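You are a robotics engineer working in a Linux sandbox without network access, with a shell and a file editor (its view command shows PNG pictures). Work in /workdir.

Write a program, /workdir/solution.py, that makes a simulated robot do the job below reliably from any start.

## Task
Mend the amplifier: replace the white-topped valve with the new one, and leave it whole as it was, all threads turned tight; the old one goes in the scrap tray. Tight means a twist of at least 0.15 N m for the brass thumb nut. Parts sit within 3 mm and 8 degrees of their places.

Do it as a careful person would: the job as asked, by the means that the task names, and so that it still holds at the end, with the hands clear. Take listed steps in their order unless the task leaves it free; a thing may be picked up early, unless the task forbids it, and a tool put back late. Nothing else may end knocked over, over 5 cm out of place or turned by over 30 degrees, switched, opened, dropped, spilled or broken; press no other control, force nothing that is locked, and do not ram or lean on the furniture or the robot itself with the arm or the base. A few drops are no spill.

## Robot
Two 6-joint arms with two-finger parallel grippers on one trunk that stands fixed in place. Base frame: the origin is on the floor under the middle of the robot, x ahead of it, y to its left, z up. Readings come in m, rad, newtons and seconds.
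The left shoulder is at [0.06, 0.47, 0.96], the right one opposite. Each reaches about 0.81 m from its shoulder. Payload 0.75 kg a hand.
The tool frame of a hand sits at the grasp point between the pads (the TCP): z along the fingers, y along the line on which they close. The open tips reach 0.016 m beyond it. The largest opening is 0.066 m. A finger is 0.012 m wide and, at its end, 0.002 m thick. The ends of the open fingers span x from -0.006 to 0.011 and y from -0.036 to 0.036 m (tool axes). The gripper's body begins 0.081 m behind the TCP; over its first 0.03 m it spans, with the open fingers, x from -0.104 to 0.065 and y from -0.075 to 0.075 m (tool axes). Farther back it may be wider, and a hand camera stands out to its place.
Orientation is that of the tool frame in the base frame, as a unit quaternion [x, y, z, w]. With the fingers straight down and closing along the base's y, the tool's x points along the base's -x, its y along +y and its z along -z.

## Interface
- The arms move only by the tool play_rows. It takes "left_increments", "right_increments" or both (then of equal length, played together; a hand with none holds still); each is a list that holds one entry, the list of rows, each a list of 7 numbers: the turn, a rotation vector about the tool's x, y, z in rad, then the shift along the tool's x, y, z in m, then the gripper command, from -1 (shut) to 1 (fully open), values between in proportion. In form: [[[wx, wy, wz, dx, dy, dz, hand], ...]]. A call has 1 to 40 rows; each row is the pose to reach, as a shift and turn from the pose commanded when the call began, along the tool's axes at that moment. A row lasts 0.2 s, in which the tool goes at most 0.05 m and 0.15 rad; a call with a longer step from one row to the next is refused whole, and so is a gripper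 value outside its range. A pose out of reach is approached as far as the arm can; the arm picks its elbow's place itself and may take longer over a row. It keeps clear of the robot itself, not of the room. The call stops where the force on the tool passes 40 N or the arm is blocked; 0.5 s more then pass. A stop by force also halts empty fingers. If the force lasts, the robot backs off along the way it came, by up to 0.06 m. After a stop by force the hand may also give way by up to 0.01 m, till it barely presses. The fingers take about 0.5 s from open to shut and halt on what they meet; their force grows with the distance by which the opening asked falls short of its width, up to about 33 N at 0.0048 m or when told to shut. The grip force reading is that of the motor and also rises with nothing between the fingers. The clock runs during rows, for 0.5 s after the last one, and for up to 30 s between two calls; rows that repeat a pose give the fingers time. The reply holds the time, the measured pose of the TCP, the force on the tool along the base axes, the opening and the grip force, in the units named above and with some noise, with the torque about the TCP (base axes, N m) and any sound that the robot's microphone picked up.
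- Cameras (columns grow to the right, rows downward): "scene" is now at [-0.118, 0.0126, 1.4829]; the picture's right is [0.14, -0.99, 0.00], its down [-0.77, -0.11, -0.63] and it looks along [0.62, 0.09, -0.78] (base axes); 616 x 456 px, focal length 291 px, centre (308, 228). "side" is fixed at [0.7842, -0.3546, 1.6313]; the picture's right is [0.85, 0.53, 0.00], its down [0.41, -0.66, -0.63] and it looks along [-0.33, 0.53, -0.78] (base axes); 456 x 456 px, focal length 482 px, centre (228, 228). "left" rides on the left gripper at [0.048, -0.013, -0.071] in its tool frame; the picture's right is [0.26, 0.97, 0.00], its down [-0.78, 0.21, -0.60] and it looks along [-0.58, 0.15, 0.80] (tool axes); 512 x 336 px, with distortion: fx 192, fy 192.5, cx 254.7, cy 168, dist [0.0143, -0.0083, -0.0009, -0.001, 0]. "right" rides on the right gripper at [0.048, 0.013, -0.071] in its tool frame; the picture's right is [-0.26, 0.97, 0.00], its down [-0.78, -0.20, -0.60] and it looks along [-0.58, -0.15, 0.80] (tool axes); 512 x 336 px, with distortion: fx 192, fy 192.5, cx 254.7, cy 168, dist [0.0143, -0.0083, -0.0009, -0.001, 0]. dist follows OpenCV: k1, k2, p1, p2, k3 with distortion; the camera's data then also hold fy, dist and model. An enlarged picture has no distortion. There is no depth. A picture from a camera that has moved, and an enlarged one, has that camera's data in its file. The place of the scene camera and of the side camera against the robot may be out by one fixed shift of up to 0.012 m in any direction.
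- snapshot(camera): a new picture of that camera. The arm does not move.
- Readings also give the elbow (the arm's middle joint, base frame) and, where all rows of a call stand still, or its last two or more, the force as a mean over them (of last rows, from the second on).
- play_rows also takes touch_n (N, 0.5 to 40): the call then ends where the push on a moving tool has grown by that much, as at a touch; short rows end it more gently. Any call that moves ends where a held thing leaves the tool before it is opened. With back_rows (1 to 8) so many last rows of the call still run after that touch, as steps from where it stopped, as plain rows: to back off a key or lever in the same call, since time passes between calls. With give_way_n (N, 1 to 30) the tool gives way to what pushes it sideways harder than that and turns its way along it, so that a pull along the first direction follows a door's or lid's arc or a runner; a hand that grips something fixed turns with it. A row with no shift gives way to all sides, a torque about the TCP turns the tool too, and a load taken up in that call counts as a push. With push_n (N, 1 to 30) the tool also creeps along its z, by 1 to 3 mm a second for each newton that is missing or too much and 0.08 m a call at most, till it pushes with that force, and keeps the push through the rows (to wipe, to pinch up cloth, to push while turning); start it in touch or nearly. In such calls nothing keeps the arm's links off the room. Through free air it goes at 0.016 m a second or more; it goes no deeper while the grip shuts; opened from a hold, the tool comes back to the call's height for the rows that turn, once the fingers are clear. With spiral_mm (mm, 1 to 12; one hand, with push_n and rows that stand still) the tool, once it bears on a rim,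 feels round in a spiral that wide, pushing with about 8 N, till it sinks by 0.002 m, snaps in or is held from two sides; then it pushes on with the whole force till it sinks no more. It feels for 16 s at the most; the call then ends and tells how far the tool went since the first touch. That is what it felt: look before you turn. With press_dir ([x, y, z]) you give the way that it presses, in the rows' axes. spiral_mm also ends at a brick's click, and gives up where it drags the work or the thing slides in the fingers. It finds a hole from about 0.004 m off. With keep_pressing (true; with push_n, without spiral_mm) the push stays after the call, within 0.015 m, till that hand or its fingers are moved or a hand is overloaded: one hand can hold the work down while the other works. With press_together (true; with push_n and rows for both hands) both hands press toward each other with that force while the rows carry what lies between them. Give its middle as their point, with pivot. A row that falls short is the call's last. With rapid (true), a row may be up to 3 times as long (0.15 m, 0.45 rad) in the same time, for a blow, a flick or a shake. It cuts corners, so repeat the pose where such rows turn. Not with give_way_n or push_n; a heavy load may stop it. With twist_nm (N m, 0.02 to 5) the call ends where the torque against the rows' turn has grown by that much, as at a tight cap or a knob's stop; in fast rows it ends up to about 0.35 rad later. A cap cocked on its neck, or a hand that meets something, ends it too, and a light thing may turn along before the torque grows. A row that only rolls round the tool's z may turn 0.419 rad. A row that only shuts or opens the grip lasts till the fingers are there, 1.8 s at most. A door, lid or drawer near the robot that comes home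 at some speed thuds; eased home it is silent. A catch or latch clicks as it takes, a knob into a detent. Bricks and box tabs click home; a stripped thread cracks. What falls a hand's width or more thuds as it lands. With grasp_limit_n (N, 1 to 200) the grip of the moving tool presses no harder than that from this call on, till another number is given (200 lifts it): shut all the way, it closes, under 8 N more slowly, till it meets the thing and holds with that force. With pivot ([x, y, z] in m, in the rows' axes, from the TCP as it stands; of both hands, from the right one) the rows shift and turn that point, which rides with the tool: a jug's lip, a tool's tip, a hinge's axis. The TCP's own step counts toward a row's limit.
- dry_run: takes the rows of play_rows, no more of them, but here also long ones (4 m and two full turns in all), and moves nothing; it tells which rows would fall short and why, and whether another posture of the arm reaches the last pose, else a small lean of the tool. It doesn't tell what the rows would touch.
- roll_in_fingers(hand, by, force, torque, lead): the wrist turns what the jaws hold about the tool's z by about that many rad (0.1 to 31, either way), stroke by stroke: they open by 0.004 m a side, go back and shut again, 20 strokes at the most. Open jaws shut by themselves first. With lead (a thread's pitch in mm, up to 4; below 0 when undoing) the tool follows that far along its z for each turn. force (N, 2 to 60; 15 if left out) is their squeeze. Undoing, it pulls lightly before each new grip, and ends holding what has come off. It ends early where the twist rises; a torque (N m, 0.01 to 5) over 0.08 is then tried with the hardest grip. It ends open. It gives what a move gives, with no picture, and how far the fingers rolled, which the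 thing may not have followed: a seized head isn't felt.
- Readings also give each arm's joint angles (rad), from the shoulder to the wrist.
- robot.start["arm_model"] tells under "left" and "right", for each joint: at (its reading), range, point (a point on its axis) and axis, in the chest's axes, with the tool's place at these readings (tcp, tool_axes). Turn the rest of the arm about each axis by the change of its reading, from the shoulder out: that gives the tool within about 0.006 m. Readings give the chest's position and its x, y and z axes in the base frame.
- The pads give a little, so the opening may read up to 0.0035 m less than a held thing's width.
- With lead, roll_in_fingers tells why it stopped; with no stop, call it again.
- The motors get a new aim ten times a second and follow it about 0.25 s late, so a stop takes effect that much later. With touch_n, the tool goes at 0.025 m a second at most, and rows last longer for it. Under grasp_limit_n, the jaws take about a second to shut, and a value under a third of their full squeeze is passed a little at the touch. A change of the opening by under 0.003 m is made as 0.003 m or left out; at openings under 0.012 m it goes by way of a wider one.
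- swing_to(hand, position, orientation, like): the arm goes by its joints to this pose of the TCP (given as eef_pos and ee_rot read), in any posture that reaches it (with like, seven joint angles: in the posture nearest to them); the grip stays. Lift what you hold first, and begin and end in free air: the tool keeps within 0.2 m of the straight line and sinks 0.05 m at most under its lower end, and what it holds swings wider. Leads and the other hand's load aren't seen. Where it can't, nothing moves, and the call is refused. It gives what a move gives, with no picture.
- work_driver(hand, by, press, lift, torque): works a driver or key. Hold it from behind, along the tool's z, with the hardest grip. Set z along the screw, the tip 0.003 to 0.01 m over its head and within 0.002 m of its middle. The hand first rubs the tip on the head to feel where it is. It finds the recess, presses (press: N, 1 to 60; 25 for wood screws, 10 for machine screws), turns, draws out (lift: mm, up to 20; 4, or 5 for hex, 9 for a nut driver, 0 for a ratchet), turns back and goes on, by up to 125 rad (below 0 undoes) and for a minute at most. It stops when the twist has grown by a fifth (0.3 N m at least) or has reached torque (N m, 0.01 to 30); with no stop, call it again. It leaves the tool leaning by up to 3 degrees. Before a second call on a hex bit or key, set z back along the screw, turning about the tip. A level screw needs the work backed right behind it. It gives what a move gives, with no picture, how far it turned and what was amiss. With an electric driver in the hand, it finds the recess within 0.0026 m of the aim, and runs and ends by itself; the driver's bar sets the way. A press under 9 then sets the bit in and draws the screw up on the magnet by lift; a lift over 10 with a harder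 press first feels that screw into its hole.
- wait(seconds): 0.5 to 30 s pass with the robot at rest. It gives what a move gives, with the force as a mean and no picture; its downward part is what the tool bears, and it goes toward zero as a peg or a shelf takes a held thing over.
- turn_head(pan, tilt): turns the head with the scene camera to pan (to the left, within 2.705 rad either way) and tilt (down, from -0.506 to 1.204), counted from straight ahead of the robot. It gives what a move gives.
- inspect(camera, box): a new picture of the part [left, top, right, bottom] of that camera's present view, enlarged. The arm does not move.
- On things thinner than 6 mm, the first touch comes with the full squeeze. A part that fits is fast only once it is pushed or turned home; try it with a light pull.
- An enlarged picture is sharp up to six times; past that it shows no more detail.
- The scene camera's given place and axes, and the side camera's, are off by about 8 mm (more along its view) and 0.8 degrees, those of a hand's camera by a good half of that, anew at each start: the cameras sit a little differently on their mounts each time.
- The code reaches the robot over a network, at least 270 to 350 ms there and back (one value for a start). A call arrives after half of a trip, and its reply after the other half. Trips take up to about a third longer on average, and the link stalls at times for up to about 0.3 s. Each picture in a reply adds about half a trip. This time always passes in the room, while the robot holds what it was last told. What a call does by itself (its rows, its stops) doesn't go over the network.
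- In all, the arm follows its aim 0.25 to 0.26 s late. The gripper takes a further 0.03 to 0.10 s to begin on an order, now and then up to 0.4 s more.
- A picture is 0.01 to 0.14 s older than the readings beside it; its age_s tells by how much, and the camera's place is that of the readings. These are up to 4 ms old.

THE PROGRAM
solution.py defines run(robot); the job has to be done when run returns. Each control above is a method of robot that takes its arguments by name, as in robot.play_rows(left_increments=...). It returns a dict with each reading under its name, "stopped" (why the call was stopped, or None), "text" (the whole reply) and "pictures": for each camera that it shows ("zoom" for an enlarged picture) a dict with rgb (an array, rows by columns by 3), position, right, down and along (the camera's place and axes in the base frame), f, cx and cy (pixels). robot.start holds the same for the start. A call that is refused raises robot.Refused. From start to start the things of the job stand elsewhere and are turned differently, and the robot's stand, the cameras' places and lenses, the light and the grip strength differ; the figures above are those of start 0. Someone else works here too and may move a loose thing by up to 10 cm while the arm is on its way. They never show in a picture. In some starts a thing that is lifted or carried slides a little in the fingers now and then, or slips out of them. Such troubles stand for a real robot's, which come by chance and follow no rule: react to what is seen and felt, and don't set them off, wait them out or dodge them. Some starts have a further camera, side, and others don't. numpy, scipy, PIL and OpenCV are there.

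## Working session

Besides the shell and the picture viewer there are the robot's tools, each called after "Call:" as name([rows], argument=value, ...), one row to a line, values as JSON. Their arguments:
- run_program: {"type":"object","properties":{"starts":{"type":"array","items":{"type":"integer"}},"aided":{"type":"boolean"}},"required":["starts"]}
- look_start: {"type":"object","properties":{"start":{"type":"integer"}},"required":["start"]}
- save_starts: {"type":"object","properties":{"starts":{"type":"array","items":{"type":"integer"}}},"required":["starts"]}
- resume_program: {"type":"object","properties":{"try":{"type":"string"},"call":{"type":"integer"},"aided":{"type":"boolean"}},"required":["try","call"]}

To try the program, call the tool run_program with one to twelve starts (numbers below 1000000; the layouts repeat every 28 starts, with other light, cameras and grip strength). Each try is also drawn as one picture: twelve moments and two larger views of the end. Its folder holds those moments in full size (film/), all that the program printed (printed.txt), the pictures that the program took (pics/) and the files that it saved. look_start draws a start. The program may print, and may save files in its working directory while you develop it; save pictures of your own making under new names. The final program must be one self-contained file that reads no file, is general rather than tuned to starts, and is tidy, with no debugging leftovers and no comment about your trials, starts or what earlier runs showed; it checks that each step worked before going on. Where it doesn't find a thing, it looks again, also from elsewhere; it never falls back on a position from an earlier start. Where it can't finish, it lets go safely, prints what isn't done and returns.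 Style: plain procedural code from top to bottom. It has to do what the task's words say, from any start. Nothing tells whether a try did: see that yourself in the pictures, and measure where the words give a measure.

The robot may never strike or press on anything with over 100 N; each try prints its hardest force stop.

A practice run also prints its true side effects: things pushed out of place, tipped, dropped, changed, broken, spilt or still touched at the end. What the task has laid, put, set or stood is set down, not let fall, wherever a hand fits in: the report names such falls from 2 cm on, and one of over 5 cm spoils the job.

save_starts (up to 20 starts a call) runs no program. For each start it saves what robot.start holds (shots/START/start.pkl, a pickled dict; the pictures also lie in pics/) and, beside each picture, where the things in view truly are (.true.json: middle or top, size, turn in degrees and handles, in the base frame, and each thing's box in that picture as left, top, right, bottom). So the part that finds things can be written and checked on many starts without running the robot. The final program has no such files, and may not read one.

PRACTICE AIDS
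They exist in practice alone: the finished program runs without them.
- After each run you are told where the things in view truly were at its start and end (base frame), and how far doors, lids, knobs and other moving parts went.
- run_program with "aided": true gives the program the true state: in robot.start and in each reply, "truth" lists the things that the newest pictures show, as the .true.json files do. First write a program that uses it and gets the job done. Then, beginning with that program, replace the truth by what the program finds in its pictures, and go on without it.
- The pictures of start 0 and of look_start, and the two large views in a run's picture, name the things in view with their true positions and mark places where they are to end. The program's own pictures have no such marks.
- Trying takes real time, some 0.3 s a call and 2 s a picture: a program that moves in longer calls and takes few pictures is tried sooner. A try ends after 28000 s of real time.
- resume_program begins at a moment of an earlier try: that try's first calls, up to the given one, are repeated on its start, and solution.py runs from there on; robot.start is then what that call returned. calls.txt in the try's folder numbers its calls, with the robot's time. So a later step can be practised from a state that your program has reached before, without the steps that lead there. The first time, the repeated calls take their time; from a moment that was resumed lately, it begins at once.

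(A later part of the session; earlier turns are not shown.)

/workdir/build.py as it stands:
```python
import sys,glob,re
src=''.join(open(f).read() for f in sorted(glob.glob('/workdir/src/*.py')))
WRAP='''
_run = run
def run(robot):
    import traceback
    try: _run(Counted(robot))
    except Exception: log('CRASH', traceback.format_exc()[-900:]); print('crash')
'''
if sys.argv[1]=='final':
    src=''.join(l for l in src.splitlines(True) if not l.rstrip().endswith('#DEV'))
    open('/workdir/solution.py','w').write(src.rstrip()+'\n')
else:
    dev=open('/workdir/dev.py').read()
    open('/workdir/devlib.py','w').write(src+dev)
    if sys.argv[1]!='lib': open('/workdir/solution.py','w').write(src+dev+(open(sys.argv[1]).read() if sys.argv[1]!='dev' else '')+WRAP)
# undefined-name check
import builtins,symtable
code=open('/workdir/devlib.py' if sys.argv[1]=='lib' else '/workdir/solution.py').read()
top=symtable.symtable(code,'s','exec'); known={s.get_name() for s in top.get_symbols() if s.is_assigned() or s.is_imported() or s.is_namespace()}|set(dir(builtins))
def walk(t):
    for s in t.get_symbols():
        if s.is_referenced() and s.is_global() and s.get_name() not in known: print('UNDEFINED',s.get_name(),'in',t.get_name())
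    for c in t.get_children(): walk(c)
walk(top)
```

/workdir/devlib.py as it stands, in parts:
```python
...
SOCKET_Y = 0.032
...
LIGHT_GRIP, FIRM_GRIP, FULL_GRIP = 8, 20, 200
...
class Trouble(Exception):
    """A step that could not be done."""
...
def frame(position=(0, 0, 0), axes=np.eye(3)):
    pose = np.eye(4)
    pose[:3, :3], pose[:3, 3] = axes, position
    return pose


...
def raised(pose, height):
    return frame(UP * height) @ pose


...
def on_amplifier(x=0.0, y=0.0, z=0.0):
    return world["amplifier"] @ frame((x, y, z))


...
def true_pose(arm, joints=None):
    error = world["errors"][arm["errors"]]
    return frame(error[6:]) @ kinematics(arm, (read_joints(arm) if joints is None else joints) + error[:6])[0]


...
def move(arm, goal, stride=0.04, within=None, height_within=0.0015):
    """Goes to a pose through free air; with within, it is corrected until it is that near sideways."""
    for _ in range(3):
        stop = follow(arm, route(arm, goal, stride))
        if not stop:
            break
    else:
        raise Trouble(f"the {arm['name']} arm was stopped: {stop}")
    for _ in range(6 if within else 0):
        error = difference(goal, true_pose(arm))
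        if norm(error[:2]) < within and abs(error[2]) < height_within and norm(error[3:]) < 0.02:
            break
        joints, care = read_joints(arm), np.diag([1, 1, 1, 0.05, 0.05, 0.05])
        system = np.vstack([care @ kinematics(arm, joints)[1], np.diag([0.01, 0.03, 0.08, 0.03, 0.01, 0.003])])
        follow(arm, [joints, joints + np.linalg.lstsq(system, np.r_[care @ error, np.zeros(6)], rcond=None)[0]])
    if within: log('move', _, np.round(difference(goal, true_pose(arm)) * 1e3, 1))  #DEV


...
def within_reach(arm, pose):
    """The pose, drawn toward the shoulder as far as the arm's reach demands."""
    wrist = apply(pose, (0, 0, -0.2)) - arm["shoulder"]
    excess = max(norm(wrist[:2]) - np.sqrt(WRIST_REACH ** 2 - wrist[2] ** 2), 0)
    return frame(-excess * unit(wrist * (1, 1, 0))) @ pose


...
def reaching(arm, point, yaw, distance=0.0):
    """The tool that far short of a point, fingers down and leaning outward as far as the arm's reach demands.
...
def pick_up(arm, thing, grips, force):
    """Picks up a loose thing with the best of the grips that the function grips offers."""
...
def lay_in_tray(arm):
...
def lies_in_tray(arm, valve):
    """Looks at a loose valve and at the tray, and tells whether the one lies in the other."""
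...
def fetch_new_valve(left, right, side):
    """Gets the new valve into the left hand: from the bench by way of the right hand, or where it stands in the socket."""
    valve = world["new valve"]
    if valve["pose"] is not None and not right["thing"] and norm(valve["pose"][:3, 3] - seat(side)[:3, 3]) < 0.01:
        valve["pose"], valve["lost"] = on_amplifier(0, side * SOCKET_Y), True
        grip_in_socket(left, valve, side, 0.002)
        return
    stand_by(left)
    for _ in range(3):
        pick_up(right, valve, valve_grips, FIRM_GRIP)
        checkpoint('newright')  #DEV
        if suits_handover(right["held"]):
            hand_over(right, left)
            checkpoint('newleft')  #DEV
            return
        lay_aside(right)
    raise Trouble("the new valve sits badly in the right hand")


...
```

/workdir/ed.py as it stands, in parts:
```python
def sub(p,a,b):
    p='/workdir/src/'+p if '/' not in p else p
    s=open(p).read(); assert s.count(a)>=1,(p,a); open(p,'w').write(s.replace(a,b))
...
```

Call:
run_program(starts=[0,2,6,22], aided=true)

```text
start 0: the program ran to its end; ended at 20 s after 13 calls; force stops 0; side effects: none; picture: runs/033_start0/film.png
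truly, at the start (base frame, m): retainer bar middle [0.43, 0.14, 0.928], turned -90.0 degrees; valve middle [0.43, 0.172, 0.882], turned -90.0 degrees; valve middle [0.563, -0.112, 0.806], turned -53.0 degrees; brass thumb nut middle [0.43, 0.225, 0.939], turned -90.0 degrees; brass thumb nut middle [0.43, 0.055, 0.939], turned -90.0 degrees; white-topped valve middle [0.43, 0.108, 0.882], turned -90.0 degrees; scrap top [0.4, -0.07, 0.796], turned -90.0 degrees; scrap tray middle [0.4, -0.07, 0.807], turned -90.0 degrees; amplifier chassis middle [0.464, 0.14, 0.865], turned -90.0 degrees; service work board middle [0.46, 0.13, 0.793], turned -90.0 degrees
truly, at the end (base frame, m): retainer bar middle [0.43, 0.14, 0.928], turned -90.0 degrees; valve middle [0.43, 0.172, 0.882], turned -90.0 degrees; valve middle [0.563, -0.112, 0.806], turned -53.0 degrees; brass thumb nut middle [0.43, 0.225, 0.939], turned -90.0 degrees; brass thumb nut middle [0.43, 0.055, 0.939], turned -90.0 degrees; white-topped valve middle [0.43, 0.108, 0.882], turned -90.0 degrees; scrap top [0.4, -0.07, 0.796], turned -90.0 degrees; scrap tray middle [0.4, -0.07, 0.807], turned -90.0 degrees; amplifier chassis middle [0.464, 0.14, 0.865], turned -90.0 degrees; service work board middle [0.46, 0.13, 0.793], turned -90.0 degrees; amplifier leaflet middle [0.461, 0.646, 0.913], turned -94.0 degrees; yellow guitar plug middle [0.659, -0.125, 0.787], turned 62.0 degrees
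crash

start 2: the program ran to its end; ended at 17 s after 11 calls; force stops 0; side effects: none; picture: runs/033_start2/film.png
truly, at the start (base frame, m): retainer bar middle [0.48, 0.14, 0.928], turned -90.0 degrees; valve middle [0.48, 0.172, 0.882], turned -90.0 degrees; valve middle [0.664, -0.116, 0.795], turned 33.0 degrees; brass thumb nut middle [0.48, 0.225, 0.939], turned -90.0 degrees; brass thumb nut middle [0.48, 0.055, 0.939], turned -90.0 degrees; white-topped valve middle [0.48, 0.108, 0.882], turned -90.0 degrees; scrap top [0.45, -0.07, 0.796], turned -90.0 degrees; scrap tray middle [0.45, -0.07, 0.807], turned -90.0 degrees; amplifier chassis middle [0.514, 0.14, 0.865], turned -90.0 degrees; service work board middle [0.51, 0.13, 0.793], turned -90.0 degrees
truly, at the end (base frame, m): retainer bar middle [0.48, 0.14, 0.928], turned -90.0 degrees; valve middle [0.48, 0.172, 0.882], turned -90.0 degrees; valve middle [0.664, -0.116, 0.795], turned 33.0 degrees; brass thumb nut middle [0.48, 0.225, 0.939], turned -90.0 degrees; brass thumb nut middle [0.48, 0.055, 0.939], turned -90.0 degrees; white-topped valve middle [0.48, 0.108, 0.882], turned -90.0 degrees; scrap top [0.45, -0.07, 0.796], turned -90.0 degrees; scrap tray middle [0.45, -0.07, 0.807], turned -90.0 degrees; amplifier chassis middle [0.514, 0.14, 0.865], turned -90.0 degrees; service work board middle [0.51, 0.13, 0.793], turned -90.0 degrees
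crash

start 6: the program ran to its end; ended at 23 s after 16 calls; force stops 0; side effects: none; picture: runs/033_start6/film.png
truly, at the start (base frame, m): retainer bar middle [0.38, 0.04, 0.928], turned -90.0 degrees; valve middle [0.38, 0.072, 0.882], turned -90.0 degrees; valve middle [0.286, 0.021, 0.802], turned 176.0 degrees; brass thumb nut middle [0.38, 0.125, 0.939], turned -90.0 degrees; brass thumb nut middle [0.38, -0.045, 0.939], turned -90.0 degrees; white-topped valve middle [0.38, 0.008, 0.882], turned -90.0 degrees; scrap top [0.35, -0.17, 0.796], turned -90.0 degrees; scrap tray middle [0.35, -0.17, 0.807], turned -90.0 degrees; amplifier chassis middle [0.414, 0.04, 0.865], turned -90.0 degrees; service work board middle [0.41, 0.03, 0.793], turned -90.0 degrees
truly, at the end (base frame, m): retainer bar middle [0.38, 0.04, 0.928], turned -90.0 degrees; valve middle [0.38, 0.072, 0.882], turned -90.0 degrees; valve middle [0.286, 0.021, 0.802], turned 176.0 degrees; brass thumb nut middle [0.38, 0.125, 0.939], turned -90.0 degrees; brass thumb nut middle [0.38, -0.045, 0.939], turned -90.0 degrees; white-topped valve middle [0.38, 0.008, 0.882], turned -90.0 degrees; scrap top [0.35, -0.17, 0.796], turned -90.0 degrees; amplifier chassis middle [0.414, 0.04, 0.865], turned -90.0 degrees; scrap tray middle [0.35, -0.17, 0.807], turned -90.0 degrees; service work board middle [0.41, 0.03, 0.793], turned -90.0 degrees; amplifier leaflet middle [0.401, 0.553, 0.913], turned -96.0 degrees; cavity cover middle [0.703, 0.09, 0.932], turned -90.0 degrees; truss rod wrench middle [0.601, 0.379, 0.8], turned -8.0 degrees; dusting cloth middle [0.649, 0.392, 0.842], its own corners [[0.607, 0.388, 0.81], [0.654, 0.342, 0.838], [0.71,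 0.41, 0.845], [0.652, 0.372, 0.843]], 66% lying open
crash

start 22: the program ran to its end; ended at 16 s after 11 calls; force stops 0; side effects: none; picture: runs/033_start22/film.png
truly, at the start (base frame, m): retainer bar middle [0.33, 0.14, 0.928], turned -90.0 degrees; valve middle [0.33, 0.172, 0.882], turned -90.0 degrees; valve middle [0.415, -0.075, 0.841], turned -90.0 degrees; brass thumb nut middle [0.33, 0.225, 0.939], turned -90.0 degrees; brass thumb nut middle [0.33, 0.055, 0.939], turned -90.0 degrees; white-topped valve middle [0.33, 0.108, 0.882], turned -90.0 degrees; scrap top [0.352, -0.151, 0.794], turned 5.0 degrees; scrap tray middle [0.352, -0.153, 0.804], turned 5.0 degrees; amplifier chassis middle [0.364, 0.14, 0.865], turned -90.0 degrees; service work board middle [0.36, 0.13, 0.793], turned -90.0 degrees; cavity cover middle [0.653, 0.19, 0.932], turned -90.0 degrees; lithium cell middle [0.55, -0.23, 0.819], turned -10.0 degrees; yellow guitar plug middle [0.559, -0.125, 0.787], turned 62.0 degrees; job sheet middle [0.35, -0.365, 0.781], its own corners [[0.265, -0.332, 0.78], [0.291, -0.434, 0.781], [0.434, -0.398, 0.78], [0.409, -0.296, 0.78]], 100% lying open; lithium cell middle [0.55, -0.29, 0.819], turned 30.0 degrees; truss rod wrench middle [0.551, 0.479, 0.8], turned -8.0 degrees
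truly, at the end (base frame, m): retainer bar middle [0.33, 0.14, 0.928], turned -90.0 degrees; valve middle [0.33, 0.172, 0.882], turned -90.0 degrees; valve middle [0.415, -0.075, 0.841], turned -90.0 degrees; brass thumb nut middle [0.33, 0.225, 0.939], turned -90.0 degrees; brass thumb nut middle [0.33, 0.055, 0.939], turned -90.0 degrees; white-topped valve middle [0.33, 0.108, 0.882], turned -90.0 degrees; scrap top [0.352, -0.151, 0.794], turned 5.0 degrees; amplifier chassis middle [0.364, 0.14, 0.865], turned -90.0 degrees; service work board middle [0.36, 0.13, 0.793], turned -90.0 degrees; scrap tray middle [0.352, -0.153, 0.804], turned 5.0 degrees; cavity cover middle [0.653, 0.19, 0.932], turned -90.0 degrees; truss rod wrench middle [0.551, 0.479, 0.8], turned -8.0 degrees; amplifier leaflet middle [0.35, 0.661, 0.913], turned -86.0 degrees; dusting cloth middle [0.599, 0.492, 0.842], its own corners [[0.557, 0.488, 0.81], [0.604, 0.442, 0.838], [0.66, 0.51, 0.845], [0.602, 0.472, 0.843]], 66% lying open; yellow guitar plug middle [0.559, -0.125, 0.787], turned 62.0 degrees
crash
```

```bash
cd /workdir && cat lg.sh; tail -n 20 runs/033_start0/log.txt | cut -c1-220
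```

```text
#!/bin/bash
grep -v "fingers\|candidate\|gripped\|] move \|surprise\|left the tool" $1/log.txt | sed 's/np.float64//g; s/  */ /g' | cut -c1-${2:-170} | awk '/ amp /{a=a" "$NF; next} {if(a!=""){print "   amp"a; a=""} print} END{if(a!="")print "   amp"a}'
[13 t20] CRASH Counted(robot))
         ~~~~^^^^^^^^^^^^^^^^
  File "solution.py", line 1649, in run
    not_done = work(STEPS)
  File "solution.py", line 1622, in work
    trouble = attempt(*step)
  File "solution.py", line 1610, in attempt
    step(*arguments)
    ~~~~^^^^^^^^^^^^
  File "solution.py", line 1575, in survey
    look_at(right, on_amplifier(0.02, -0.1, 0.08)[:3, 3], 0.2, -0.6)
    ~~~~~~~^^^^^^^^^^^^^^^^^^^^^^^^^^^^^^^^^^^^^^^^^^^^^^^^^^^^^^^^^
  File "solution.py", line 763, in look_at
    travel(arm, choose(arm, options, 0.066))
                ~~~~~~^^^^^^^^^^^^^^^^^^^^^
  File "solution.py", line 655, in choose
    home = true_joints_for(arm, reaching(arm, arm["shoulder"] * (1, 0.4, 1) + (0.25, 0, 0)), np.array(HOME_JOINTS))
                                ~~~~~~~~^^^^^^^^^^^^^^^^^^^^^^^^^^^^^^^^^^^^^^^^^^^^^^^^^^^
TypeError: reaching() missing 1 required positional argument: 'yaw'
```

```bash
cd /workdir && cat ed.py && python3 - <<'EOF'
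from ed import *
sub(C,'reaching(arm, arm["shoulder"] * (1, 0.4, 1) + (0.25, 0, 0)), np.array','reaching(arm, arm["shoulder"] * (1, 0.4, 1) + (0.25, 0, 0), 0), np.array')
sub(F,'''        valve["pose"], valve["lost"] = on_amplifier(0, side * SOCKET_Y), True
''','')
sub(F,'''    for _ in range(3):
        if not right["thing"] and lies_in_tray(right, valve):
            return
        pick_up(right, valve, valve_grips, FIRM_GRIP)
        lay_in_tray(right)
        move(right, within_reach(right, raised(true_pose(right), 0.05) @ frame((0.02, 0, 0))))
    raise Trouble("the old valve does not lie in the tray")
''','''    if right["thing"] or not lies_in_tray(right, valve):
        pick_up(right, valve, valve_grips, FIRM_GRIP)
        lay_in_tray(right)
        move(right, within_reach(right, raised(true_pose(right), 0.05) @ frame((0.02, 0, 0))))
        if not lies_in_tray(right, valve):
            raise Trouble("the old valve does not lie in the tray")
''')
EOF
cat >> build.py <<'EOF'
# arity check
import ast
tree=ast.parse(code); defs={n.name:n for n in tree.body if isinstance(n,ast.FunctionDef)}
for n in ast.walk(tree):
    if isinstance(n,ast.Call) and isinstance(n.func,ast.Name) and n.func.id in defs and not any(isinstance(a,ast.Starred) for a in n.args):
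        a=defs[n.func.id].args; names=[x.arg for x in a.args]; need=names[:len(names)-len(a.defaults)]
        given=set(names[:len(n.args)])|{k.arg for k in n.keywords}
        if set(need)-given or (len(n.args)>len(names) and not a.vararg) or (not a.kwarg and {k.arg for k in n.keywords}-set(names)-{None}): print('ARITY',n.func.id,'line',n.lineno)
EOF
python3 build.py dev
```

```text
def sub(p,a,b):
    p='/workdir/src/'+p if '/' not in p else p
    s=open(p).read(); assert s.count(a)>=1,(p,a); open(p,'w').write(s.replace(a,b))
def span(p,a,b,new):
    p='/workdir/src/'+p if '/' not in p else p
    s=open(p).read(); i=s.index(a); j=s.index(b,i) if b else len(s); open(p,'w').write(s[:i]+new+s[j:])
A,B,C,D,E,F,G='a_base.py b_vision.py c_motion.py d_things.py e_nuts.py f_valves.py g_run.py'.split()
```

Call:
run_program(starts=[2,22], aided=true)

```text
start 2: the program ran to its end; ended at 1714 s after 941 calls; force stops 3, the hardest at 40 N; side effects: none; picture: runs/034_start2/film.png
truly, at the start (base frame, m): retainer bar middle [0.48, 0.14, 0.928], turned -90.0 degrees; valve middle [0.48, 0.172, 0.882], turned -90.0 degrees; valve middle [0.664, -0.116, 0.795], turned 33.0 degrees; brass thumb nut middle [0.48, 0.225, 0.939], turned -90.0 degrees; brass thumb nut middle [0.48, 0.055, 0.939], turned -90.0 degrees; white-topped valve middle [0.48, 0.108, 0.882], turned -90.0 degrees; scrap top [0.45, -0.07, 0.796], turned -90.0 degrees; scrap tray middle [0.45, -0.07, 0.807], turned -90.0 degrees; amplifier chassis middle [0.514, 0.14, 0.865], turned -90.0 degrees; service work board middle [0.51, 0.13, 0.793], turned -90.0 degrees
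truly, at the end (base frame, m): retainer bar middle [0.477, 0.141, 0.928], turned -90.0 degrees; valve middle [0.478, 0.172, 0.882], turned -90.0 degrees; valve middle [0.478, 0.108, 0.882], turned -11.0 degrees; brass thumb nut middle [0.479, 0.225, 0.939], turned 168.0 degrees; brass thumb nut middle [0.478, 0.055, 0.939], turned -119.0 degrees; white-topped valve middle [0.456, -0.067, 0.812], turned -2.0 degrees; scrap top [0.45, -0.07, 0.796], turned -90.0 degrees; job sheet middle [0.5, -0.365, 0.781], its own corners [[0.416, -0.332, 0.78], [0.441, -0.434, 0.781], [0.584, -0.398, 0.78], [0.559, -0.296, 0.78]], 100% lying open; amplifier chassis middle [0.512, 0.14, 0.865], turned -90.0 degrees; scrap tray middle [0.45, -0.07, 0.807], turned -90.0 degrees; service work board middle [0.51, 0.13, 0.793], turned -90.0 degrees
truly, parts that move: guitar blend knob turns from 0 (shut) to 300 (open) degrees: 300 at the start, 300 to 300 on the way, 300 at the end; case carrying handle turns from 0 (shut) to 90 (open) degrees: 0 at the start, 0 to 0 on the way, 0 at the end; guitar tone knob turns from 0 (shut) to 300 (open) degrees: 300 at the start, 300 to 300 on the way, 300 at the end
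put on the bar: the bar does not go onto its studs
The amplifier is mended.

start 22: the program ran to its end; ended at 295 s after 150 calls; force stops 13, the hardest at 63 N; side effects: none; picture: runs/034_start22/film.png
truly, at the start (base frame, m): retainer bar middle [0.33, 0.14, 0.928], turned -90.0 degrees; valve middle [0.33, 0.172, 0.882], turned -90.0 degrees; valve middle [0.415, -0.075, 0.841], turned -90.0 degrees; brass thumb nut middle [0.33, 0.225, 0.939], turned -90.0 degrees; brass thumb nut middle [0.33, 0.055, 0.939], turned -90.0 degrees; white-topped valve middle [0.33, 0.108, 0.882], turned -90.0 degrees; scrap top [0.352, -0.151, 0.794], turned 5.0 degrees; scrap tray middle [0.352, -0.153, 0.804], turned 5.0 degrees; amplifier chassis middle [0.364, 0.14, 0.865], turned -90.0 degrees; service work board middle [0.36, 0.13, 0.793], turned -90.0 degrees; cavity cover middle [0.653, 0.19, 0.932], turned -90.0 degrees; lithium cell middle [0.55, -0.23, 0.819], turned -10.0 degrees; yellow guitar plug middle [0.559, -0.125, 0.787], turned 62.0 degrees; job sheet middle [0.35, -0.365, 0.781], its own corners [[0.265, -0.332, 0.78], [0.291, -0.434, 0.781], [0.434, -0.398, 0.78], [0.409, -0.296, 0.78]], 100% lying open; lithium cell middle [0.55, -0.29, 0.819], turned 30.0 degrees; truss rod wrench middle [0.551, 0.479, 0.8], turned -8.0 degrees
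truly, at the end (base frame, m): retainer bar middle [0.324, 0.141, 0.935], turned -95.0 degrees; valve middle [0.331, 0.171, 0.882], turned -90.0 degrees; valve middle [0.415, -0.075, 0.841], turned -90.0 degrees; brass thumb nut middle [0.274, 0.342, 0.799], turned -158.0 degrees; brass thumb nut middle [0.294, 0.272, 0.804], turned -153.0 degrees; white-topped valve middle [0.331, 0.107, 0.882], turned -90.0 degrees; scrap top [0.352, -0.152, 0.793], turned 5.0 degrees; amplifier chassis middle [0.365, 0.139, 0.865], turned -90.0 degrees; job sheet middle [0.35, -0.365, 0.781], its own corners [[0.265, -0.332, 0.78], [0.291, -0.434, 0.781], [0.434, -0.398, 0.78], [0.409, -0.296, 0.78]], 100% lying open; scrap tray middle [0.352, -0.154, 0.804], turned 5.0 degrees; service work board middle [0.36, 0.13, 0.793], turned -90.0 degrees; lithium cell middle [0.55, -0.29, 0.819], turned 30.0 degrees; mixing cup middle [0.52, -0.4, 0.808], turned -90.0 degrees; lithium cell middle [0.55, -0.23, 0.819], turned -10.0 degrees; cavity cover middle [0.653, 0.19, 0.932], turned -90.0 degrees; truss rod wrench middle [0.551, 0.479, 0.8], turned -8.0 degrees
take off the right nut: the left arm was stopped: stopped in row 3 (left hand): the force on the tool passed its limit at 50 N (the readings are from after the stop); the commanded pose is now the measured one
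take off the right nut: the left arm was stopped: stopped in row 4 (left hand): the force on the tool passed its limit at 46 N (the readings are from after the stop); the commanded pose is now the measured one
take off the right nut: the left arm was stopped: stopped in row 4 (left hand): the force on the tool passed its limit at 44 N (the readings are from after the stop); the commanded pose is now the measured one
Not done: take off the right nut, take off the bar, scrap the old valve, fit the new valve, put on the bar, put on the right nut, put on the left nut, check the whole
```

```bash
cd /workdir && ./lg.sh runs/034_start2 190 | grep -v "CHECKPOINT\|^   amp" | head -230
```

```text
[0 t0] STEP calibrate the cameras
[6 t7] STEP find the amplifier
[11 t16] chose 0.0 lean 25.0 crowding 0.0
[14 t23] STEP take off the left nut
[20 t29] sight nut 0.9 [ 0.4 0. -0.6 0. -0.2 -1.1]
[54 t113] comes along? 22.0 0.0
[62 t132] comes along? 20.0 0.0229
[64 t134] hold nut 0.91 [-0.1 0.6 0.2 -0.3 0.3 0.2] at [0.1 0.1 4.9] [-0.001 -0.008 -1. ]
[64 t134] chose 1.98 lean 0.0 crowding 0.0099
[73 t150] lags -0.2 -0.0 0.5 1.0 3.2 [-1.4, 0.8, 10.1]
[75 t153] STEP take off the right nut
[82 t161] sight nut 0.85 [ 0.5 -0.3 -0.7 -0. 0.1 -0.9]
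[200 t438] comes along? 21.0 0.0
[207 t455] comes along? 18.0 0.0006
[215 t474] comes along? 23.0 0.0
[222 t492] comes along? 18.0 0.0
[230 t510] comes along? 19.0 0.0229
[232 t512] hold nut 0.96 [ 0.7 -0.2 0.4 -0. 0.1 0.7] at [2.5 0.1 5.6] [-0.365 -0.015 -0.931]
[232 t512] chose 1.96 lean 21.0 crowding 0.0061
[242 t528] lags -0.6 0.6 1.1 1.0 1.6 3.9 [0.2, 1.1, 11.0]
[244 t531] STEP take off the bar
[252 t545] took bar 0.0368
[254 t547] hold bar 0.94 [0.9 0.2 0.3 0. 0.2 0. ] at [ 4.5 -0.1 7.4] [ 0.001 -0.005 -1. ]
[263 t563] lags -0.0 -0.3 0.4 1.9 4.1 [-3.3, 0.5, 11.0]
[265 t566] STEP scrap the old valve
[268 t572] chose 0.0 lean 14.0 crowding 0.0
[271 t575] checked tray 0.86 [ 0.451 -0.069 0.819]
[271 t575] chose 0.0 lean 5.0 crowding 0.0
[274 t586] sight tray 0.92 [-0.6 -0.9 1.1 0.1 -0.6 -0.1]
[281 t597] tops {-1: np.float32(1.0104647), 1: np.float32(0.4124193)}
[290 t609] took old valve 0.0275
[291 t612] SAID left None :: heard: pop
[291 t612] pull 0.022 0.0205 [-0.8, 0.5, -7.8] pop
[293 t613] hold old valve 0.87 [ 1.7 -0.4 -1.4 -0.1 -0.5 0.6] at [14.3 -0. 66.5] [-0.168 -0.004 -0.986]
[297 t621] hold old valve 0.93 [-0. 0. 0.2 -0. 0.1 0. ] at [14.3 0. 66.6] [-0.169 -0.005 -0.986]
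[301 t629] sight old valve 0.75 [ 0.9 -1. -4.5 -2.2 1.9 0.1]
[303 t634] sight old valve 0.84 [-0.7 -0.2 -0.9 0.3 0.4 0.7]
[305 t638] sight old valve 0.85 [ 0.3 -0. -0.8 0.5 0.1 0.1]
[307 t645] took old valve 0.0278
[311 t652] hold old valve 0.74 [ 1. 0.3 0.6 1.7 -1.2 0.3] at [40.6 0.3 5.6] [-1. -0.004 -0.017]
[311 t652] chose 0.03 lean 6.0 crowding 0.0
[315 t661] sight tray 0.88 [-1.5 -0.9 -2.1 3.6 -0.1 -0.6]
[316 t661] hold old valve 0.87 [-0.1 0.1 0.4 4.5 -0.2 0.1] at [40.6 0.4 6.1] [-1. -0.004 -0.02 ]
[321 t671] lags 2.2 4.4 5.8 [-1.5, -1.2, 9.5]
[326 t678] sight old valve 0.89 [ 5.1 -0.4 -1.9 -6.3 0.5 -0.7]
[327 t678] sight tray 0.96 [ 0.4 1.9 2.9 -4.2 -0.1 0.5]
[327 t678] in tray [-4. 6. -8.]
[327 t678] STEP fit the new valve
[328 t680] chose 0.0 lean 14.0 crowding 0.0
[332 t685] checked new valve 0.87 [ 0.66 -0.114 0.798]
[332 t685] whiteness 0.26
[332 t685] chose 0.0 lean 26.0 crowding 0.0
[335 t697] sight new valve 0.82 [ 0.9 2.8 -1.4 1.9 -1.6 0.8]
[335 t697] chose 3.36 lean 35.0 crowding 0.0062
[340 t710] sight new valve 0.78 [ 0.8 0.1 -1.3 -1.2 0. -1.2]
[344 t718] sight new valve 0.87 [ 0.5 0.5 -0.1 0.1 0.1 0.2]
[356 t735] lags -0.5 0.2 1.3 2.1 3.7 [-27.5, -15.8, 8.3]
[361 t741] lags 2.2 3.0 3.7 5.1 [27.8, 14.8, -4.1]
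[362 t743] took new valve 0.0275
[364 t745] hold new valve 0.78 [ 0.9 -7.4 1.4 -0.8 -1.6 0.1] at [39.8 -0.2 11.3] [-1. 0.002 -0.027]
[368 t756] hold new valve 0.74 [ 0.2 0.1 -0.5 0.6 1.3 0.4] at [40. 0.3 9.7] [-1. -0.005 -0.003]
[373 t768] sight new valve 0.87 [-2. 1.8 1. 1. -1.3 -0.3]
[375 t770] sight new valve 0.92 [-0.2 -0.8 -0.9 0. -0.2 -0.3]
[377 t772] sight new valve 0.84 [-0.1 -0.5 -0.9 -0. 0.2 0.3]
[379 t779] took new valve 0.0275
[383 t787] hold new valve 0.87 [ 0.5 0.7 0.2 -0.6 -0.3 0.8] at [13.5 0.4 68.6] [-0.17 -0.011 -0.985]
[395 t803] hold new valve 0.89 [-0.1 0. 0.1 0.1 -0.1 0.1] at [13.4 0.3 68.8] [-0.169 -0.009 -0.986]
[395 t803] valve at [-0.3 -0.3 20.4 0.1 0.4 0.1] [('valve', [0.479, 0.106, 0.9], -8.0, 1)]
[399 t810] lags 2.4 3.2 4.5 [8.6, -5.5, 12.7]
[401 t810] hold new valve 0.9 [ 0. -0. -0. 0.1 0.4 0.1] at [13.8 0.2 68.7] [-0.176 -0.007 -0.984]
[401 t810] valve at [ 0.5 -1.6 12.3 0.2 -0.2 0.1] [('valve', [0.481, 0.104, 0.894], -9.0, 0)]
[405 t814] hold new valve 0.85 [ 0. -0. -0.1 -0. -0. 0.1] at [13.8 0.2 68.6] [-0.176 -0.008 -0.984]
[405 t814] valve at [-0.8 -1. 21.3 -0.1 -0.1 -0.2] [('valve', [0.479, 0.105, 0.903], -9.0, 0)]
[416 t830] lags -2.8 -1.8 -1.1 -1.1 -1.0 0.3 [0.9, 0.6, 6.3]
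[418 t830] hold new valve 0.91 [ 0.1 0. 0. -0. 0.8 0.6] at [14.6 0.4 68.5] [-0.19 -0.01 -0.982]
[418 t830] valve at [ 0.4 2.1 1.7 0.9 -0.4 -0.2] [('valve', [0.48, 0.107, 0.884], -9.0, 1)]
[420 t835] pressed 12 [1.6, -1.4, 11.2] 
[422 t838] SAID left stopped in row 4 (left hand): the force on the tool passed its limit at 40 N (the readings are from after the stop); the commanded pose is now the measured one :: heard:
[422 t838] pressed 26 [-5.3, 3.6, -1.7] snap
[423 t839] SAID left None :: stops so far: 1, the hardest at 40 N
[425 t839] hold new valve 0.87 [-0.6 -0.1 -0.2 0.8 -2.9 0.7] at [11.5 -0.3 68.7] [-0.14 0.002 -0.99 ]
[425 t839] valve at [-0.1 1.6 1.2 -1. -0.6 -1.2] [('valve', [0.48, 0.108, 0.882], -11.0, 1)]
[427 t844] STEP put on the bar
[427 t844] chose 3.11 lean 11.0 crowding 0.0146
[432 t853] sight bar 1.0 [ 0.2 1.2 0.8 0.3 -0.2 0.5]
[434 t855] sight bar 1.0 [-0.1 -0.2 -0.4 -0.2 -0. -0. ]
[440 t863] lags (no touch) 0.9 0.2 0.0 0.0 0.4
[441 t865] took bar 0.0368
[443 t867] hold bar 0.99 [ 0. -1.8 -0. 0.2 -0. 0. ] at [ 2. -0.2 8.9] [-0.196 0. -0.981]
[449 t876] hold bar 0.92 [ 0.7 0. 3.9 0.1 0.3 -0.2] at [ 2.7 -0.1 12.8] [-0.201 0.003 -0.98 ]
[461 t893] lags -1.9 -1.7 -1.9 -1.4 0.4 0.8 1.5 [6.3, -4.0, 3.9]
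[462 t893] hold bar 0.96 [-0.1 -0. 0. -0. -0.1 0. ] at [ 2.6 -0.1 12.8] [-0.199 0.002 -0.98 ]
[462 t893] bar [ 0.1 0.1 4. -0.2 -0.4 0. ]
[468 t899] hold bar 0.92 [ 0.6 0. 2.3 0.1 0.2 -0.1] at [ 3.2 -0.1 15.1] [-0.203 0.004 -0.979]
[477 t912] lags 1.8 2.4 3.7 4.2 5.1 [10.4, -6.8, 3.3]
[478 t912] hold bar 0.95 [-0. 0. -0. 0.2 0. -0. ] at [ 3.1 -0.1 15.1] [-0.204 0.008 -0.979]
[478 t912] bar [ 0.3 0.1 13.4 -0.2 -0.1 -0. ]
[484 t919] hold bar 0.93 [ 0. -0. 0.1 -0.4 0. 0.1] at [ 3.2 -0.1 15.2] [-0.204 0.001 -0.979]
[490 t928] lags 2.0 3.7 4.4 4.4 6.6 [10.6, -6.6, 14.4]
[491 t928] hold bar 0.93 [-0. 0. 0. 0.3 0.8 -0.1] at [ 3.2 -0.1 15.2] [-0.218 0.006 -0.976]
[491 t928] bar [ 0.4 -1.2 14.1 0.4 -0. -0.1]
[497 t935] hold bar 0.92 [ 0. -0. 0. -0.3 0. 0.1] at [ 3.2 -0.1 15.2] [-0.219 0.001 -0.976]
[506 t948] lags 2.0 3.2 3.2 3.7 5.5 [6.8, -3.8, 11.1]
[507 t948] hold bar 0.94 [-0. 0. 0.1 0.2 1. -0.1] at [ 3.2 -0.1 15.3] [-0.236 0.005 -0.972]
[507 t948] bar [ 2.7 -1.6 14. 0.5 -0.4 0.7]
[513 t954] hold bar 0.92 [ 0. 0. 0. -0.1 0. 0. ] at [ 3.2 -0.1 15.3] [-0.236 0.003 -0.972]
[521 t966] lags 1.3 1.8 2.5 3.5 3.6 3.5 5.1 [3.4, -1.6, 4.5]
[522 t966] hold bar 0.95 [-0.1 -0. 0.1 0. 0.4 0. ] at [ 3.2 -0.1 15.4] [-0.243 0.003 -0.97 ]
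[522 t966] bar [ 0.2 -0.1 6.8 0.4 -0.2 -0.1]
[528 t972] hold bar 0.91 [ 0.1 0. 0. 0.1 0.2 -0.1] at [ 3.2 -0.1 15.4] [-0.245 0.005 -0.969]
[542 t992] lags 0.6 1.3 1.2 1.4 3.1 3.1 5.2 [10.7, -6.1, 3.0]
[543 t992] hold bar 0.93 [-0.1 -0. -0. -0. -0.1 0. ] at [ 3.2 -0.1 15.4] [-0.244 0.005 -0.97 ]
[543 t992] bar [ 0.1 -0. 9.1 -0.2 -0.5 -0.1]
[544 t995] TROUBLE put_on_bar the bar does not go onto its studs
[544 t995] STEP put on the bar
[549 t998] hold bar 0.92 [ 0. 0. 0. -0.1 0.1 -0. ] at [ 3.2 -0.1 15.4] [-0.245 0.004 -0.969]
[556 t1009] lags -0.7 0.2 0.0 2.0 2.2 2.7 [6.8, -3.7, 4.4]
[557 t1009] hold bar 0.95 [-0. -0. -0. 0. 0. 0.] at [ 3.2 -0.1 15.4] [-0.246 0.005 -0.969]
[557 t1009] bar [-0.2 0. 7.2 -0.1 -0.2 -0.1]
[563 t1015] hold bar 0.91 [ 0. 0. -0. 0.1 0. -0. ] at [ 3.2 -0.1 15.4] [-0.247 0.006 -0.969]
[569 t1024] lags 2.2 4.6 5.1 [4.2, -3.1, 4.5]
[570 t1024] hold bar 0.93 [-0. -0. 0. -0.1 0. 0. ] at [ 3.2 -0.1 15.4] [-0.247 0.004 -0.969]
[570 t1024] bar [ 1.2 -0.6 15.9 -0.1 -0.2 0.2]
[576 t1031] hold bar 0.91 [ 0. 0. -0. -0. 0. -0.] at [ 3.2 -0.1 15.4] [-0.247 0.004 -0.969]
[585 t1044] lags 0.8 2.6 1.3 1.9 3.6 3.1 3.5 4.9 [2.2, -1.2, 6.2]
[586 t1044] hold bar 0.95 [-0. -0. 0. 0.1 0.2 0. ] at [ 3.2 -0.1 15.4] [-0.25 0.005 -0.968]
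[586 t1044] bar [ 0.3 -0. 6.4 0. -0.1 -0.1]
[592 t1051] hold bar 0.91 [ 0. 0. -0. -0.1 0. 0. ] at [ 3.2 -0.1 15.4] [-0.25 0.003 -0.968]
[596 t1058] lags 1.9 3.5 5.1 [3.7, -2.4, 5.3]
[597 t1058] hold bar 0.93 [-0. -0. 0. 0.1 0. -0. ] at [ 3.2 -0.1 15.4] [-0.25 0.005 -0.968]
[597 t1058] bar [-0. -0.9 16.7 -0. 0.2 -0.3]
[603 t1064] hold bar 0.91 [ 0. 0. -0. -0.1 0. 0. ] at [ 3.2 -0.1 15.4] [-0.251 0.003 -0.968]
[617 t1084] lags -2.4 -2.2 -0.2 0.2 -0.5 -0.2 -0.4 1.8 [2.1, -1.7, 3.9]
[618 t1084] hold bar 0.98 [-0. -0. 0. 0.2 0. -0. ] at [ 3.2 -0.1 15.4] [-0.251 0.007 -0.968]
[618 t1084] bar [-1.2 0.5 2.6 -0.1 0.3 -0.2]
[620 t1088] STEP put on the right nut
[620 t1088] chose 0.77 lean 34.0 crowding 0.001
[625 t1096] sight nut 0.93 [-3. -2.3 1.2 0.6 1. 0.3]
[628 t1100] sight nut 0.93 [-0.2 0.2 -0.3 -0. 0.1 1.5]
[634 t1108] lags (no touch) -0.3 -0.6 -0.5 -0.5 -0.5
[635 t1110] took nut 0.0238
[637 t1112] hold nut 0.93 [ 0.4 -0.3 -0.4 -0.2 0.2 0.4] at [3. 0.2 6.1] [-0.562 0.011 -0.827]
[643 t1120] hold nut 0.96 [ 1.5 -0.1 -1. -0. 0.1 0.3] at [4.5 0.1 5.1] [-0.563 0.008 -0.826]
[648 t1128] lags 2.3 0.5 3.0 [3.0, -6.7, 10.4]
[648 t1128] on stud [1.1 0.3 5.6]
[652 t1138] comes along? 23.0 0.0
[762 t1402] friction -0.006849553920209958
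[775 t1422] felt [ 0. -0.08 -0.01 0.02 -0.05 0.07 0.03 0.07 0.12 0.06 0.15 -0.01 0.03] 0.022
[777 t1425] SAID left stopped in row 7 (left hand): the force on the tool passed its limit at 40 N (the readings are from after the stop); the commanded pose is now the measured one :: stops
[779 t1430] SAID left None :: stops so far: 2, the hardest at 40 N
[792 t1449] felt [ 0. 0.03 -0.05 -0.04 -0.04 -0.06 -0.08 -0.02 0.01 -0.02 0. -0.02] 0.0223
[807 t1475] felt [ 0. 0.01 -0.04 0.01 0.01 0. 0.05 -0.02 -0. -0. 0.05 0.19] 0.0223
[815 t1489] felt [0. 0.32 0.25 0.28 0.32] 0.0223
[817 t1492] STEP put on the left nut
[817 t1492] chose 1.68 lean 0.0 crowding 0.0084
[822 t1500] sight nut 0.95 [-2.7 1.7 -1.6 -0. 0.3 0.3]
[825 t1504] sight nut 0.95 [-0.1 -0.1 0.5 0.1 -0.1 0.8]
[831 t1512] lags (no touch) -1.9 -0.8 -0.2 -0.7 -0.6
[832 t1514] took nut 0.0226
[834 t1516] hold nut 0.94 [-0. 0.7 -0.5 -0.2 -0.1 0.9] at [4.4 0.2 4.9] [ 0.001 -0.001 -1. ]
[840 t1523] hold nut 0.88 [ 0. -0. 1.3 0.2 0.3 -0.2] at [4.4 0.2 6.2] [-0.003 0.003 -1. ]
[845 t1531] SAID left stopped in row 1 (left hand): the force on the tool passed its limit at 40 N (the readings are from after the stop); the commanded pose is now the measured one :: stops
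[845 t1531] lags -0.3 2.2 [-3.5, 1.8, -2.0]
[845 t1531] on stud [0.3 0.4 8.1]
[846 t1535] SAID left None :: stops so far: 3, the hardest at 40 N
[849 t1541] comes along? 22.0 0.0
[888 t1631] friction 0.006901784030161555
[901 t1651] felt [0. 0.05 0.04 0.06 0.09 0.15 0.04 0.1 0.08 0.07 0.09 0.09 0.04] 0.0238
[916 t1676] felt [0. 0.05 0.09 0.07 0.07 0.08 0.03 0.04 0.06 0.08 0.08 0.03] 0.0229
[923 t1688] felt [0. 0.26 0.31 0.3 ] 0.0223
[925 t1692] STEP check the whole
[932 t1699] sight nut 0.92 [ 0.3 0. -0.7 0.2 -0.2 0.8]
[939 t1708] sight nut 0.86 [ 1.7 -1. -1.9 0.1 0.3 0.4]
```

```bash
cd /workdir && cat runs/034_start22/log.txt | grep -v "fingers\|candidate" | sed 's/np.float64//g; s/  */ /g' | cut -c1-200
```

```text
[0 t0] STEP calibrate the cameras
[6 t7] CHECKPOINT calibrate_the_cameras
[6 t7] STEP find the amplifier
[8 t10] spot amp 0.97
[8 t10] surprise [-0. -0. 0.] [0.36 0.65 0. ]
[11 t16] spot amp 0.97
[11 t16] surprise [13.9 -4.1 0.2] [-0.93 -2.5 3.6 ]
[11 t16] chose 0.0 lean 14.0 crowding 0.0
[13 t18] amp 0.94
[13 t18] surprise [ 3.2 -0.1 -0.7] [-0.63 -0.7 -0.27]
[14 t21] CHECKPOINT find_the_amplifier
[14 t21] STEP take off the left nut
[17 t26] amp 0.97
[17 t26] surprise [-2.2 -0.7 0.1] [-0.14 0.22 0.17]
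[19 t28] amp 0.97
[19 t28] surprise [ 0.3 -0. -0.4] [0.04 0.04 0.07]
[20 t28] sight nut 0.92 [ 0.4 -0.1 -0.6 0.1 -0.3 -2.5]
[24 t36] move 1 [-0.9 0.5 -1. 5.6 5.3 4.4]
[30 t50] move 1 [-0.6 -0.3 -0.9 2.1 -2.2 -5.7]
[35 t62] move 0 [-0.2 0.8 -0.5 2.8 1.7 0.2]
[40 t75] move 0 [-0.5 -0.5 0.4 -1.5 0.5 -3.7]
[46 t89] move 1 [-0.3 0.4 0.5 0.9 2.1 0.2]
[51 t101] move 0 [-0.7 0.2 0.6 5.3 3.3 6.5]
[54 t110] SAID left stopped in row 7 (left hand): the held thing left the tool; the commanded pose is now the measured one :: stopped in row 7 (left hand): the held thing left the tool; the commanded 
[55 t111] comes along? 23.0 0.0
[59 t119] move 1 [ 0.9 -0.3 0.9 -2.2 -3.5 -1.6]
[63 t129] comes along? 22.0 0.0227
[65 t131] hold nut 0.88 [ 0.1 0.4 0.6 -0.1 -0.2 0.6] at [1.3 0.2 6.1] [-0.002 0.001 -1. ]
[65 t131] chose 1.74 lean 0.0 crowding 0.0087
[74 t146] lags -0.3 -0.3 -0.3 0.8 2.8 [-0.5, 1.1, 21.6]
[76 t149] CHECKPOINT take_off_the_left_nut
[76 t149] STEP take off the right nut
[80 t156] amp 0.98
[80 t156] surprise [1.5 0.4 0.1] [-0.06 0.01 -0.07]
[82 t158] amp 0.98
[82 t158] surprise [ 0.3 -0. -0. ] [-0.01 0.01 -0.05]
[83 t158] sight nut 0.91 [ 0.4 -0.2 -0.8 -0.3 -0.2 0.1]
[86 t165] move 0 [-0.2 0. 1.5 -1. -0.5 4.9]
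[91 t177] move 0 [ 0.1 0.7 0.4 0.8 -1.1 -1.3]
[96 t190] move 0 [-0.2 0.4 -0.7 1.4 0.8 -1.3]
[101 t202] move 0 [ 0.2 -0.4 -0.1 -3. 0.1 -3.1]
[106 t215] move 0 [-0.1 0.8 -0.5 0.2 3.3 7.7]
[111 t227] move 0 [-0.5 0.4 0.2 2.6 4.6 -3.1]
[114 t235] SAID left stopped in row 7 (left hand): the held thing left the tool; the commanded pose is now the measured one :: stopped in row 7 (left hand): the held thing left the tool; the commanded
[115 t237] comes along? 19.0 0.0
[119 t245] move 1 [ 0.5 -0.9 0.8 0.3 -3. 3.3]
[123 t255] comes along? 22.0 0.0227
[125 t256] hold nut 0.87 [-0.8 0.6 0.6 -0.7 0.1 0.4] at [-0.6 0.2 5.7] [ 0.004 -0.009 -1. ]
[125 t256] chose 3.81 lean 1.0 crowding 0.0166
[129 t265] SAID left stopped in row 3 (left hand): the force on the tool passed its limit at 59 N (the readings are from after the stop); the commanded pose is now the measured one :: stops so far: 1,
[130 t267] SAID left stopped in row 3 (left hand): the force on the tool passed its limit at 55 N (the readings are from after the stop); the commanded pose is now the measured one :: stops so far: 2,
[131 t268] SAID left stopped in row 3 (left hand): the force on the tool passed its limit at 50 N (the readings are from after the stop); the commanded pose is now the measured one :: stops so far: 3,
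[131 t268] TROUBLE take_off_nut the left arm was stopped: stopped in row 3 (left hand): the force on the tool passed its limit at 50 N (the readings are from after the stop); the commanded pose is now
[131 t268] STEP take off the right nut
[131 t268] chose 3.81 lean 1.0 crowding 0.0166
[132 t269] SAID left None :: stops so far: 3, the hardest at 59 N
[133 t271] SAID left stopped in row 3 (left hand): the force on the tool passed its limit at 48 N (the readings are from after the stop); the commanded pose is now the measured one :: stops so far: 4,
[134 t272] SAID left stopped in row 4 (left hand): the force on the tool passed its limit at 49 N (the readings are from after the stop); the commanded pose is now the measured one :: stops so far: 5,
[135 t274] SAID left stopped in row 4 (left hand): the force on the tool passed its limit at 46 N (the readings are from after the stop); the commanded pose is now the measured one :: stops so far: 6,
[135 t274] TROUBLE take_off_nut the left arm was stopped: stopped in row 4 (left hand): the force on the tool passed its limit at 46 N (the readings are from after the stop); the commanded pose is now
[135 t274] STEP take off the right nut
[135 t274] chose 3.81 lean 1.0 crowding 0.0166
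[136 t275] SAID left None :: stops so far: 6, the hardest at 59 N
[137 t276] SAID left stopped in row 3 (left hand): the force on the tool passed its limit at 63 N (the readings are from after the stop); the commanded pose is now the measured one :: stops so far: 7,
[138 t278] SAID left stopped in row 4 (left hand): the force on the tool passed its limit at 44 N (the readings are from after the stop); the commanded pose is now the measured one :: stops so far: 8,
[139 t279] SAID left stopped in row 4 (left hand): the force on the tool passed its limit at 44 N (the readings are from after the stop); the commanded pose is now the measured one :: stops so far: 9,
[139 t279] TROUBLE take_off_nut the left arm was stopped: stopped in row 4 (left hand): the force on the tool passed its limit at 44 N (the readings are from after the stop); the commanded pose is now
[139 t279] chose 3.81 lean 1.0 crowding 0.0166
[140 t280] SAID left None :: stops so far: 9, the hardest at 63 N
[141 t282] SAID left stopped in row 3 (left hand): the force on the tool passed its limit at 54 N (the readings are from after the stop); the commanded pose is now the measured one :: stops so far: 10
[142 t283] SAID left stopped in row 4 (left hand): the force on the tool passed its limit at 44 N (the readings are from after the stop); the commanded pose is now the measured one :: stops so far: 11
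[143 t285] SAID left stopped in row 4 (left hand): the force on the tool passed its limit at 42 N (the readings are from after the stop); the commanded pose is now the measured one :: stops so far: 12
[143 t285] TROUBLE empty_hand the left arm was stopped: stopped in row 4 (left hand): the force on the tool passed its limit at 42 N (the readings are from after the stop); the commanded pose is now t
[144 t286] SAID left None :: stops so far: 12, the hardest at 63 N
[146 t288] lags 1.4 3.3 5.6 [-1.5, 2.0, 29.5]
[147 t290] SAID left stopped in row 2 (left hand): the force on the tool passed its limit at 47 N (the readings are from after the stop); the commanded pose is now the measured one :: stops so far: 13
[148 t291] SAID left None :: stops so far: 13, the hardest at 63 N
```

View /workdir/runs/034_start22/film.png

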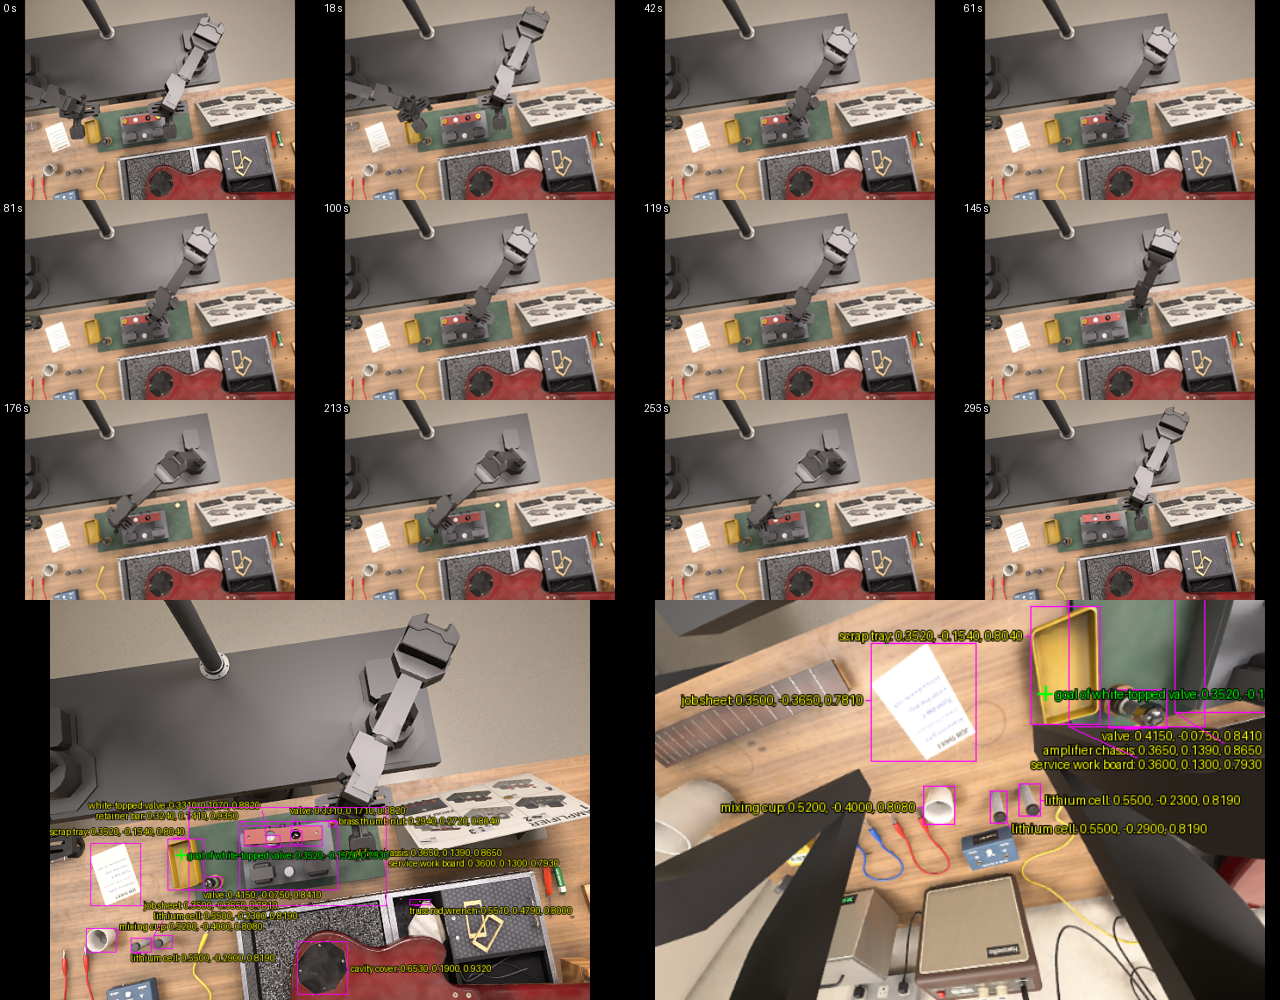

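```bash
cd /workdir && ls runs/034_start22/film; sed -n 120,150p runs/034_start22/calls.txt | cut -c1-250
```

```text
00_0s.png
01_18s.png
02_42s.png
03_61s.png
04_81s.png
05_100s.png
06_119s.png
07_145s.png
08_176s.png
09_213s.png
10_253s.png
11_295s.png
120 246.8 s play_rows
121 250.8 s play_rows
122 253.1 s play_rows
123 254.7 s play_rows
124 256.5 s play_rows
125 256.8 s inspect
126 258.2 s play_rows
127 262.1 s play_rows
128 264.1 s play_rows
129 265.4 s play_rows
130 266.8 s play_rows
131 268.2 s play_rows
132 269.4 s play_rows
133 270.8 s play_rows
134 272.2 s play_rows
135 273.7 s play_rows
136 274.9 s play_rows
137 276.3 s play_rows
138 277.8 s play_rows
139 279.3 s play_rows
140 280.5 s play_rows
141 281.9 s play_rows
142 283.4 s play_rows
143 284.9 s play_rows
144 286.1 s play_rows
145 287.3 s play_rows
146 288.5 s play_rows
147 289.6 s play_rows
148 291.3 s play_rows
149 293.1 s play_rows
150 295.3 s play_rows
```

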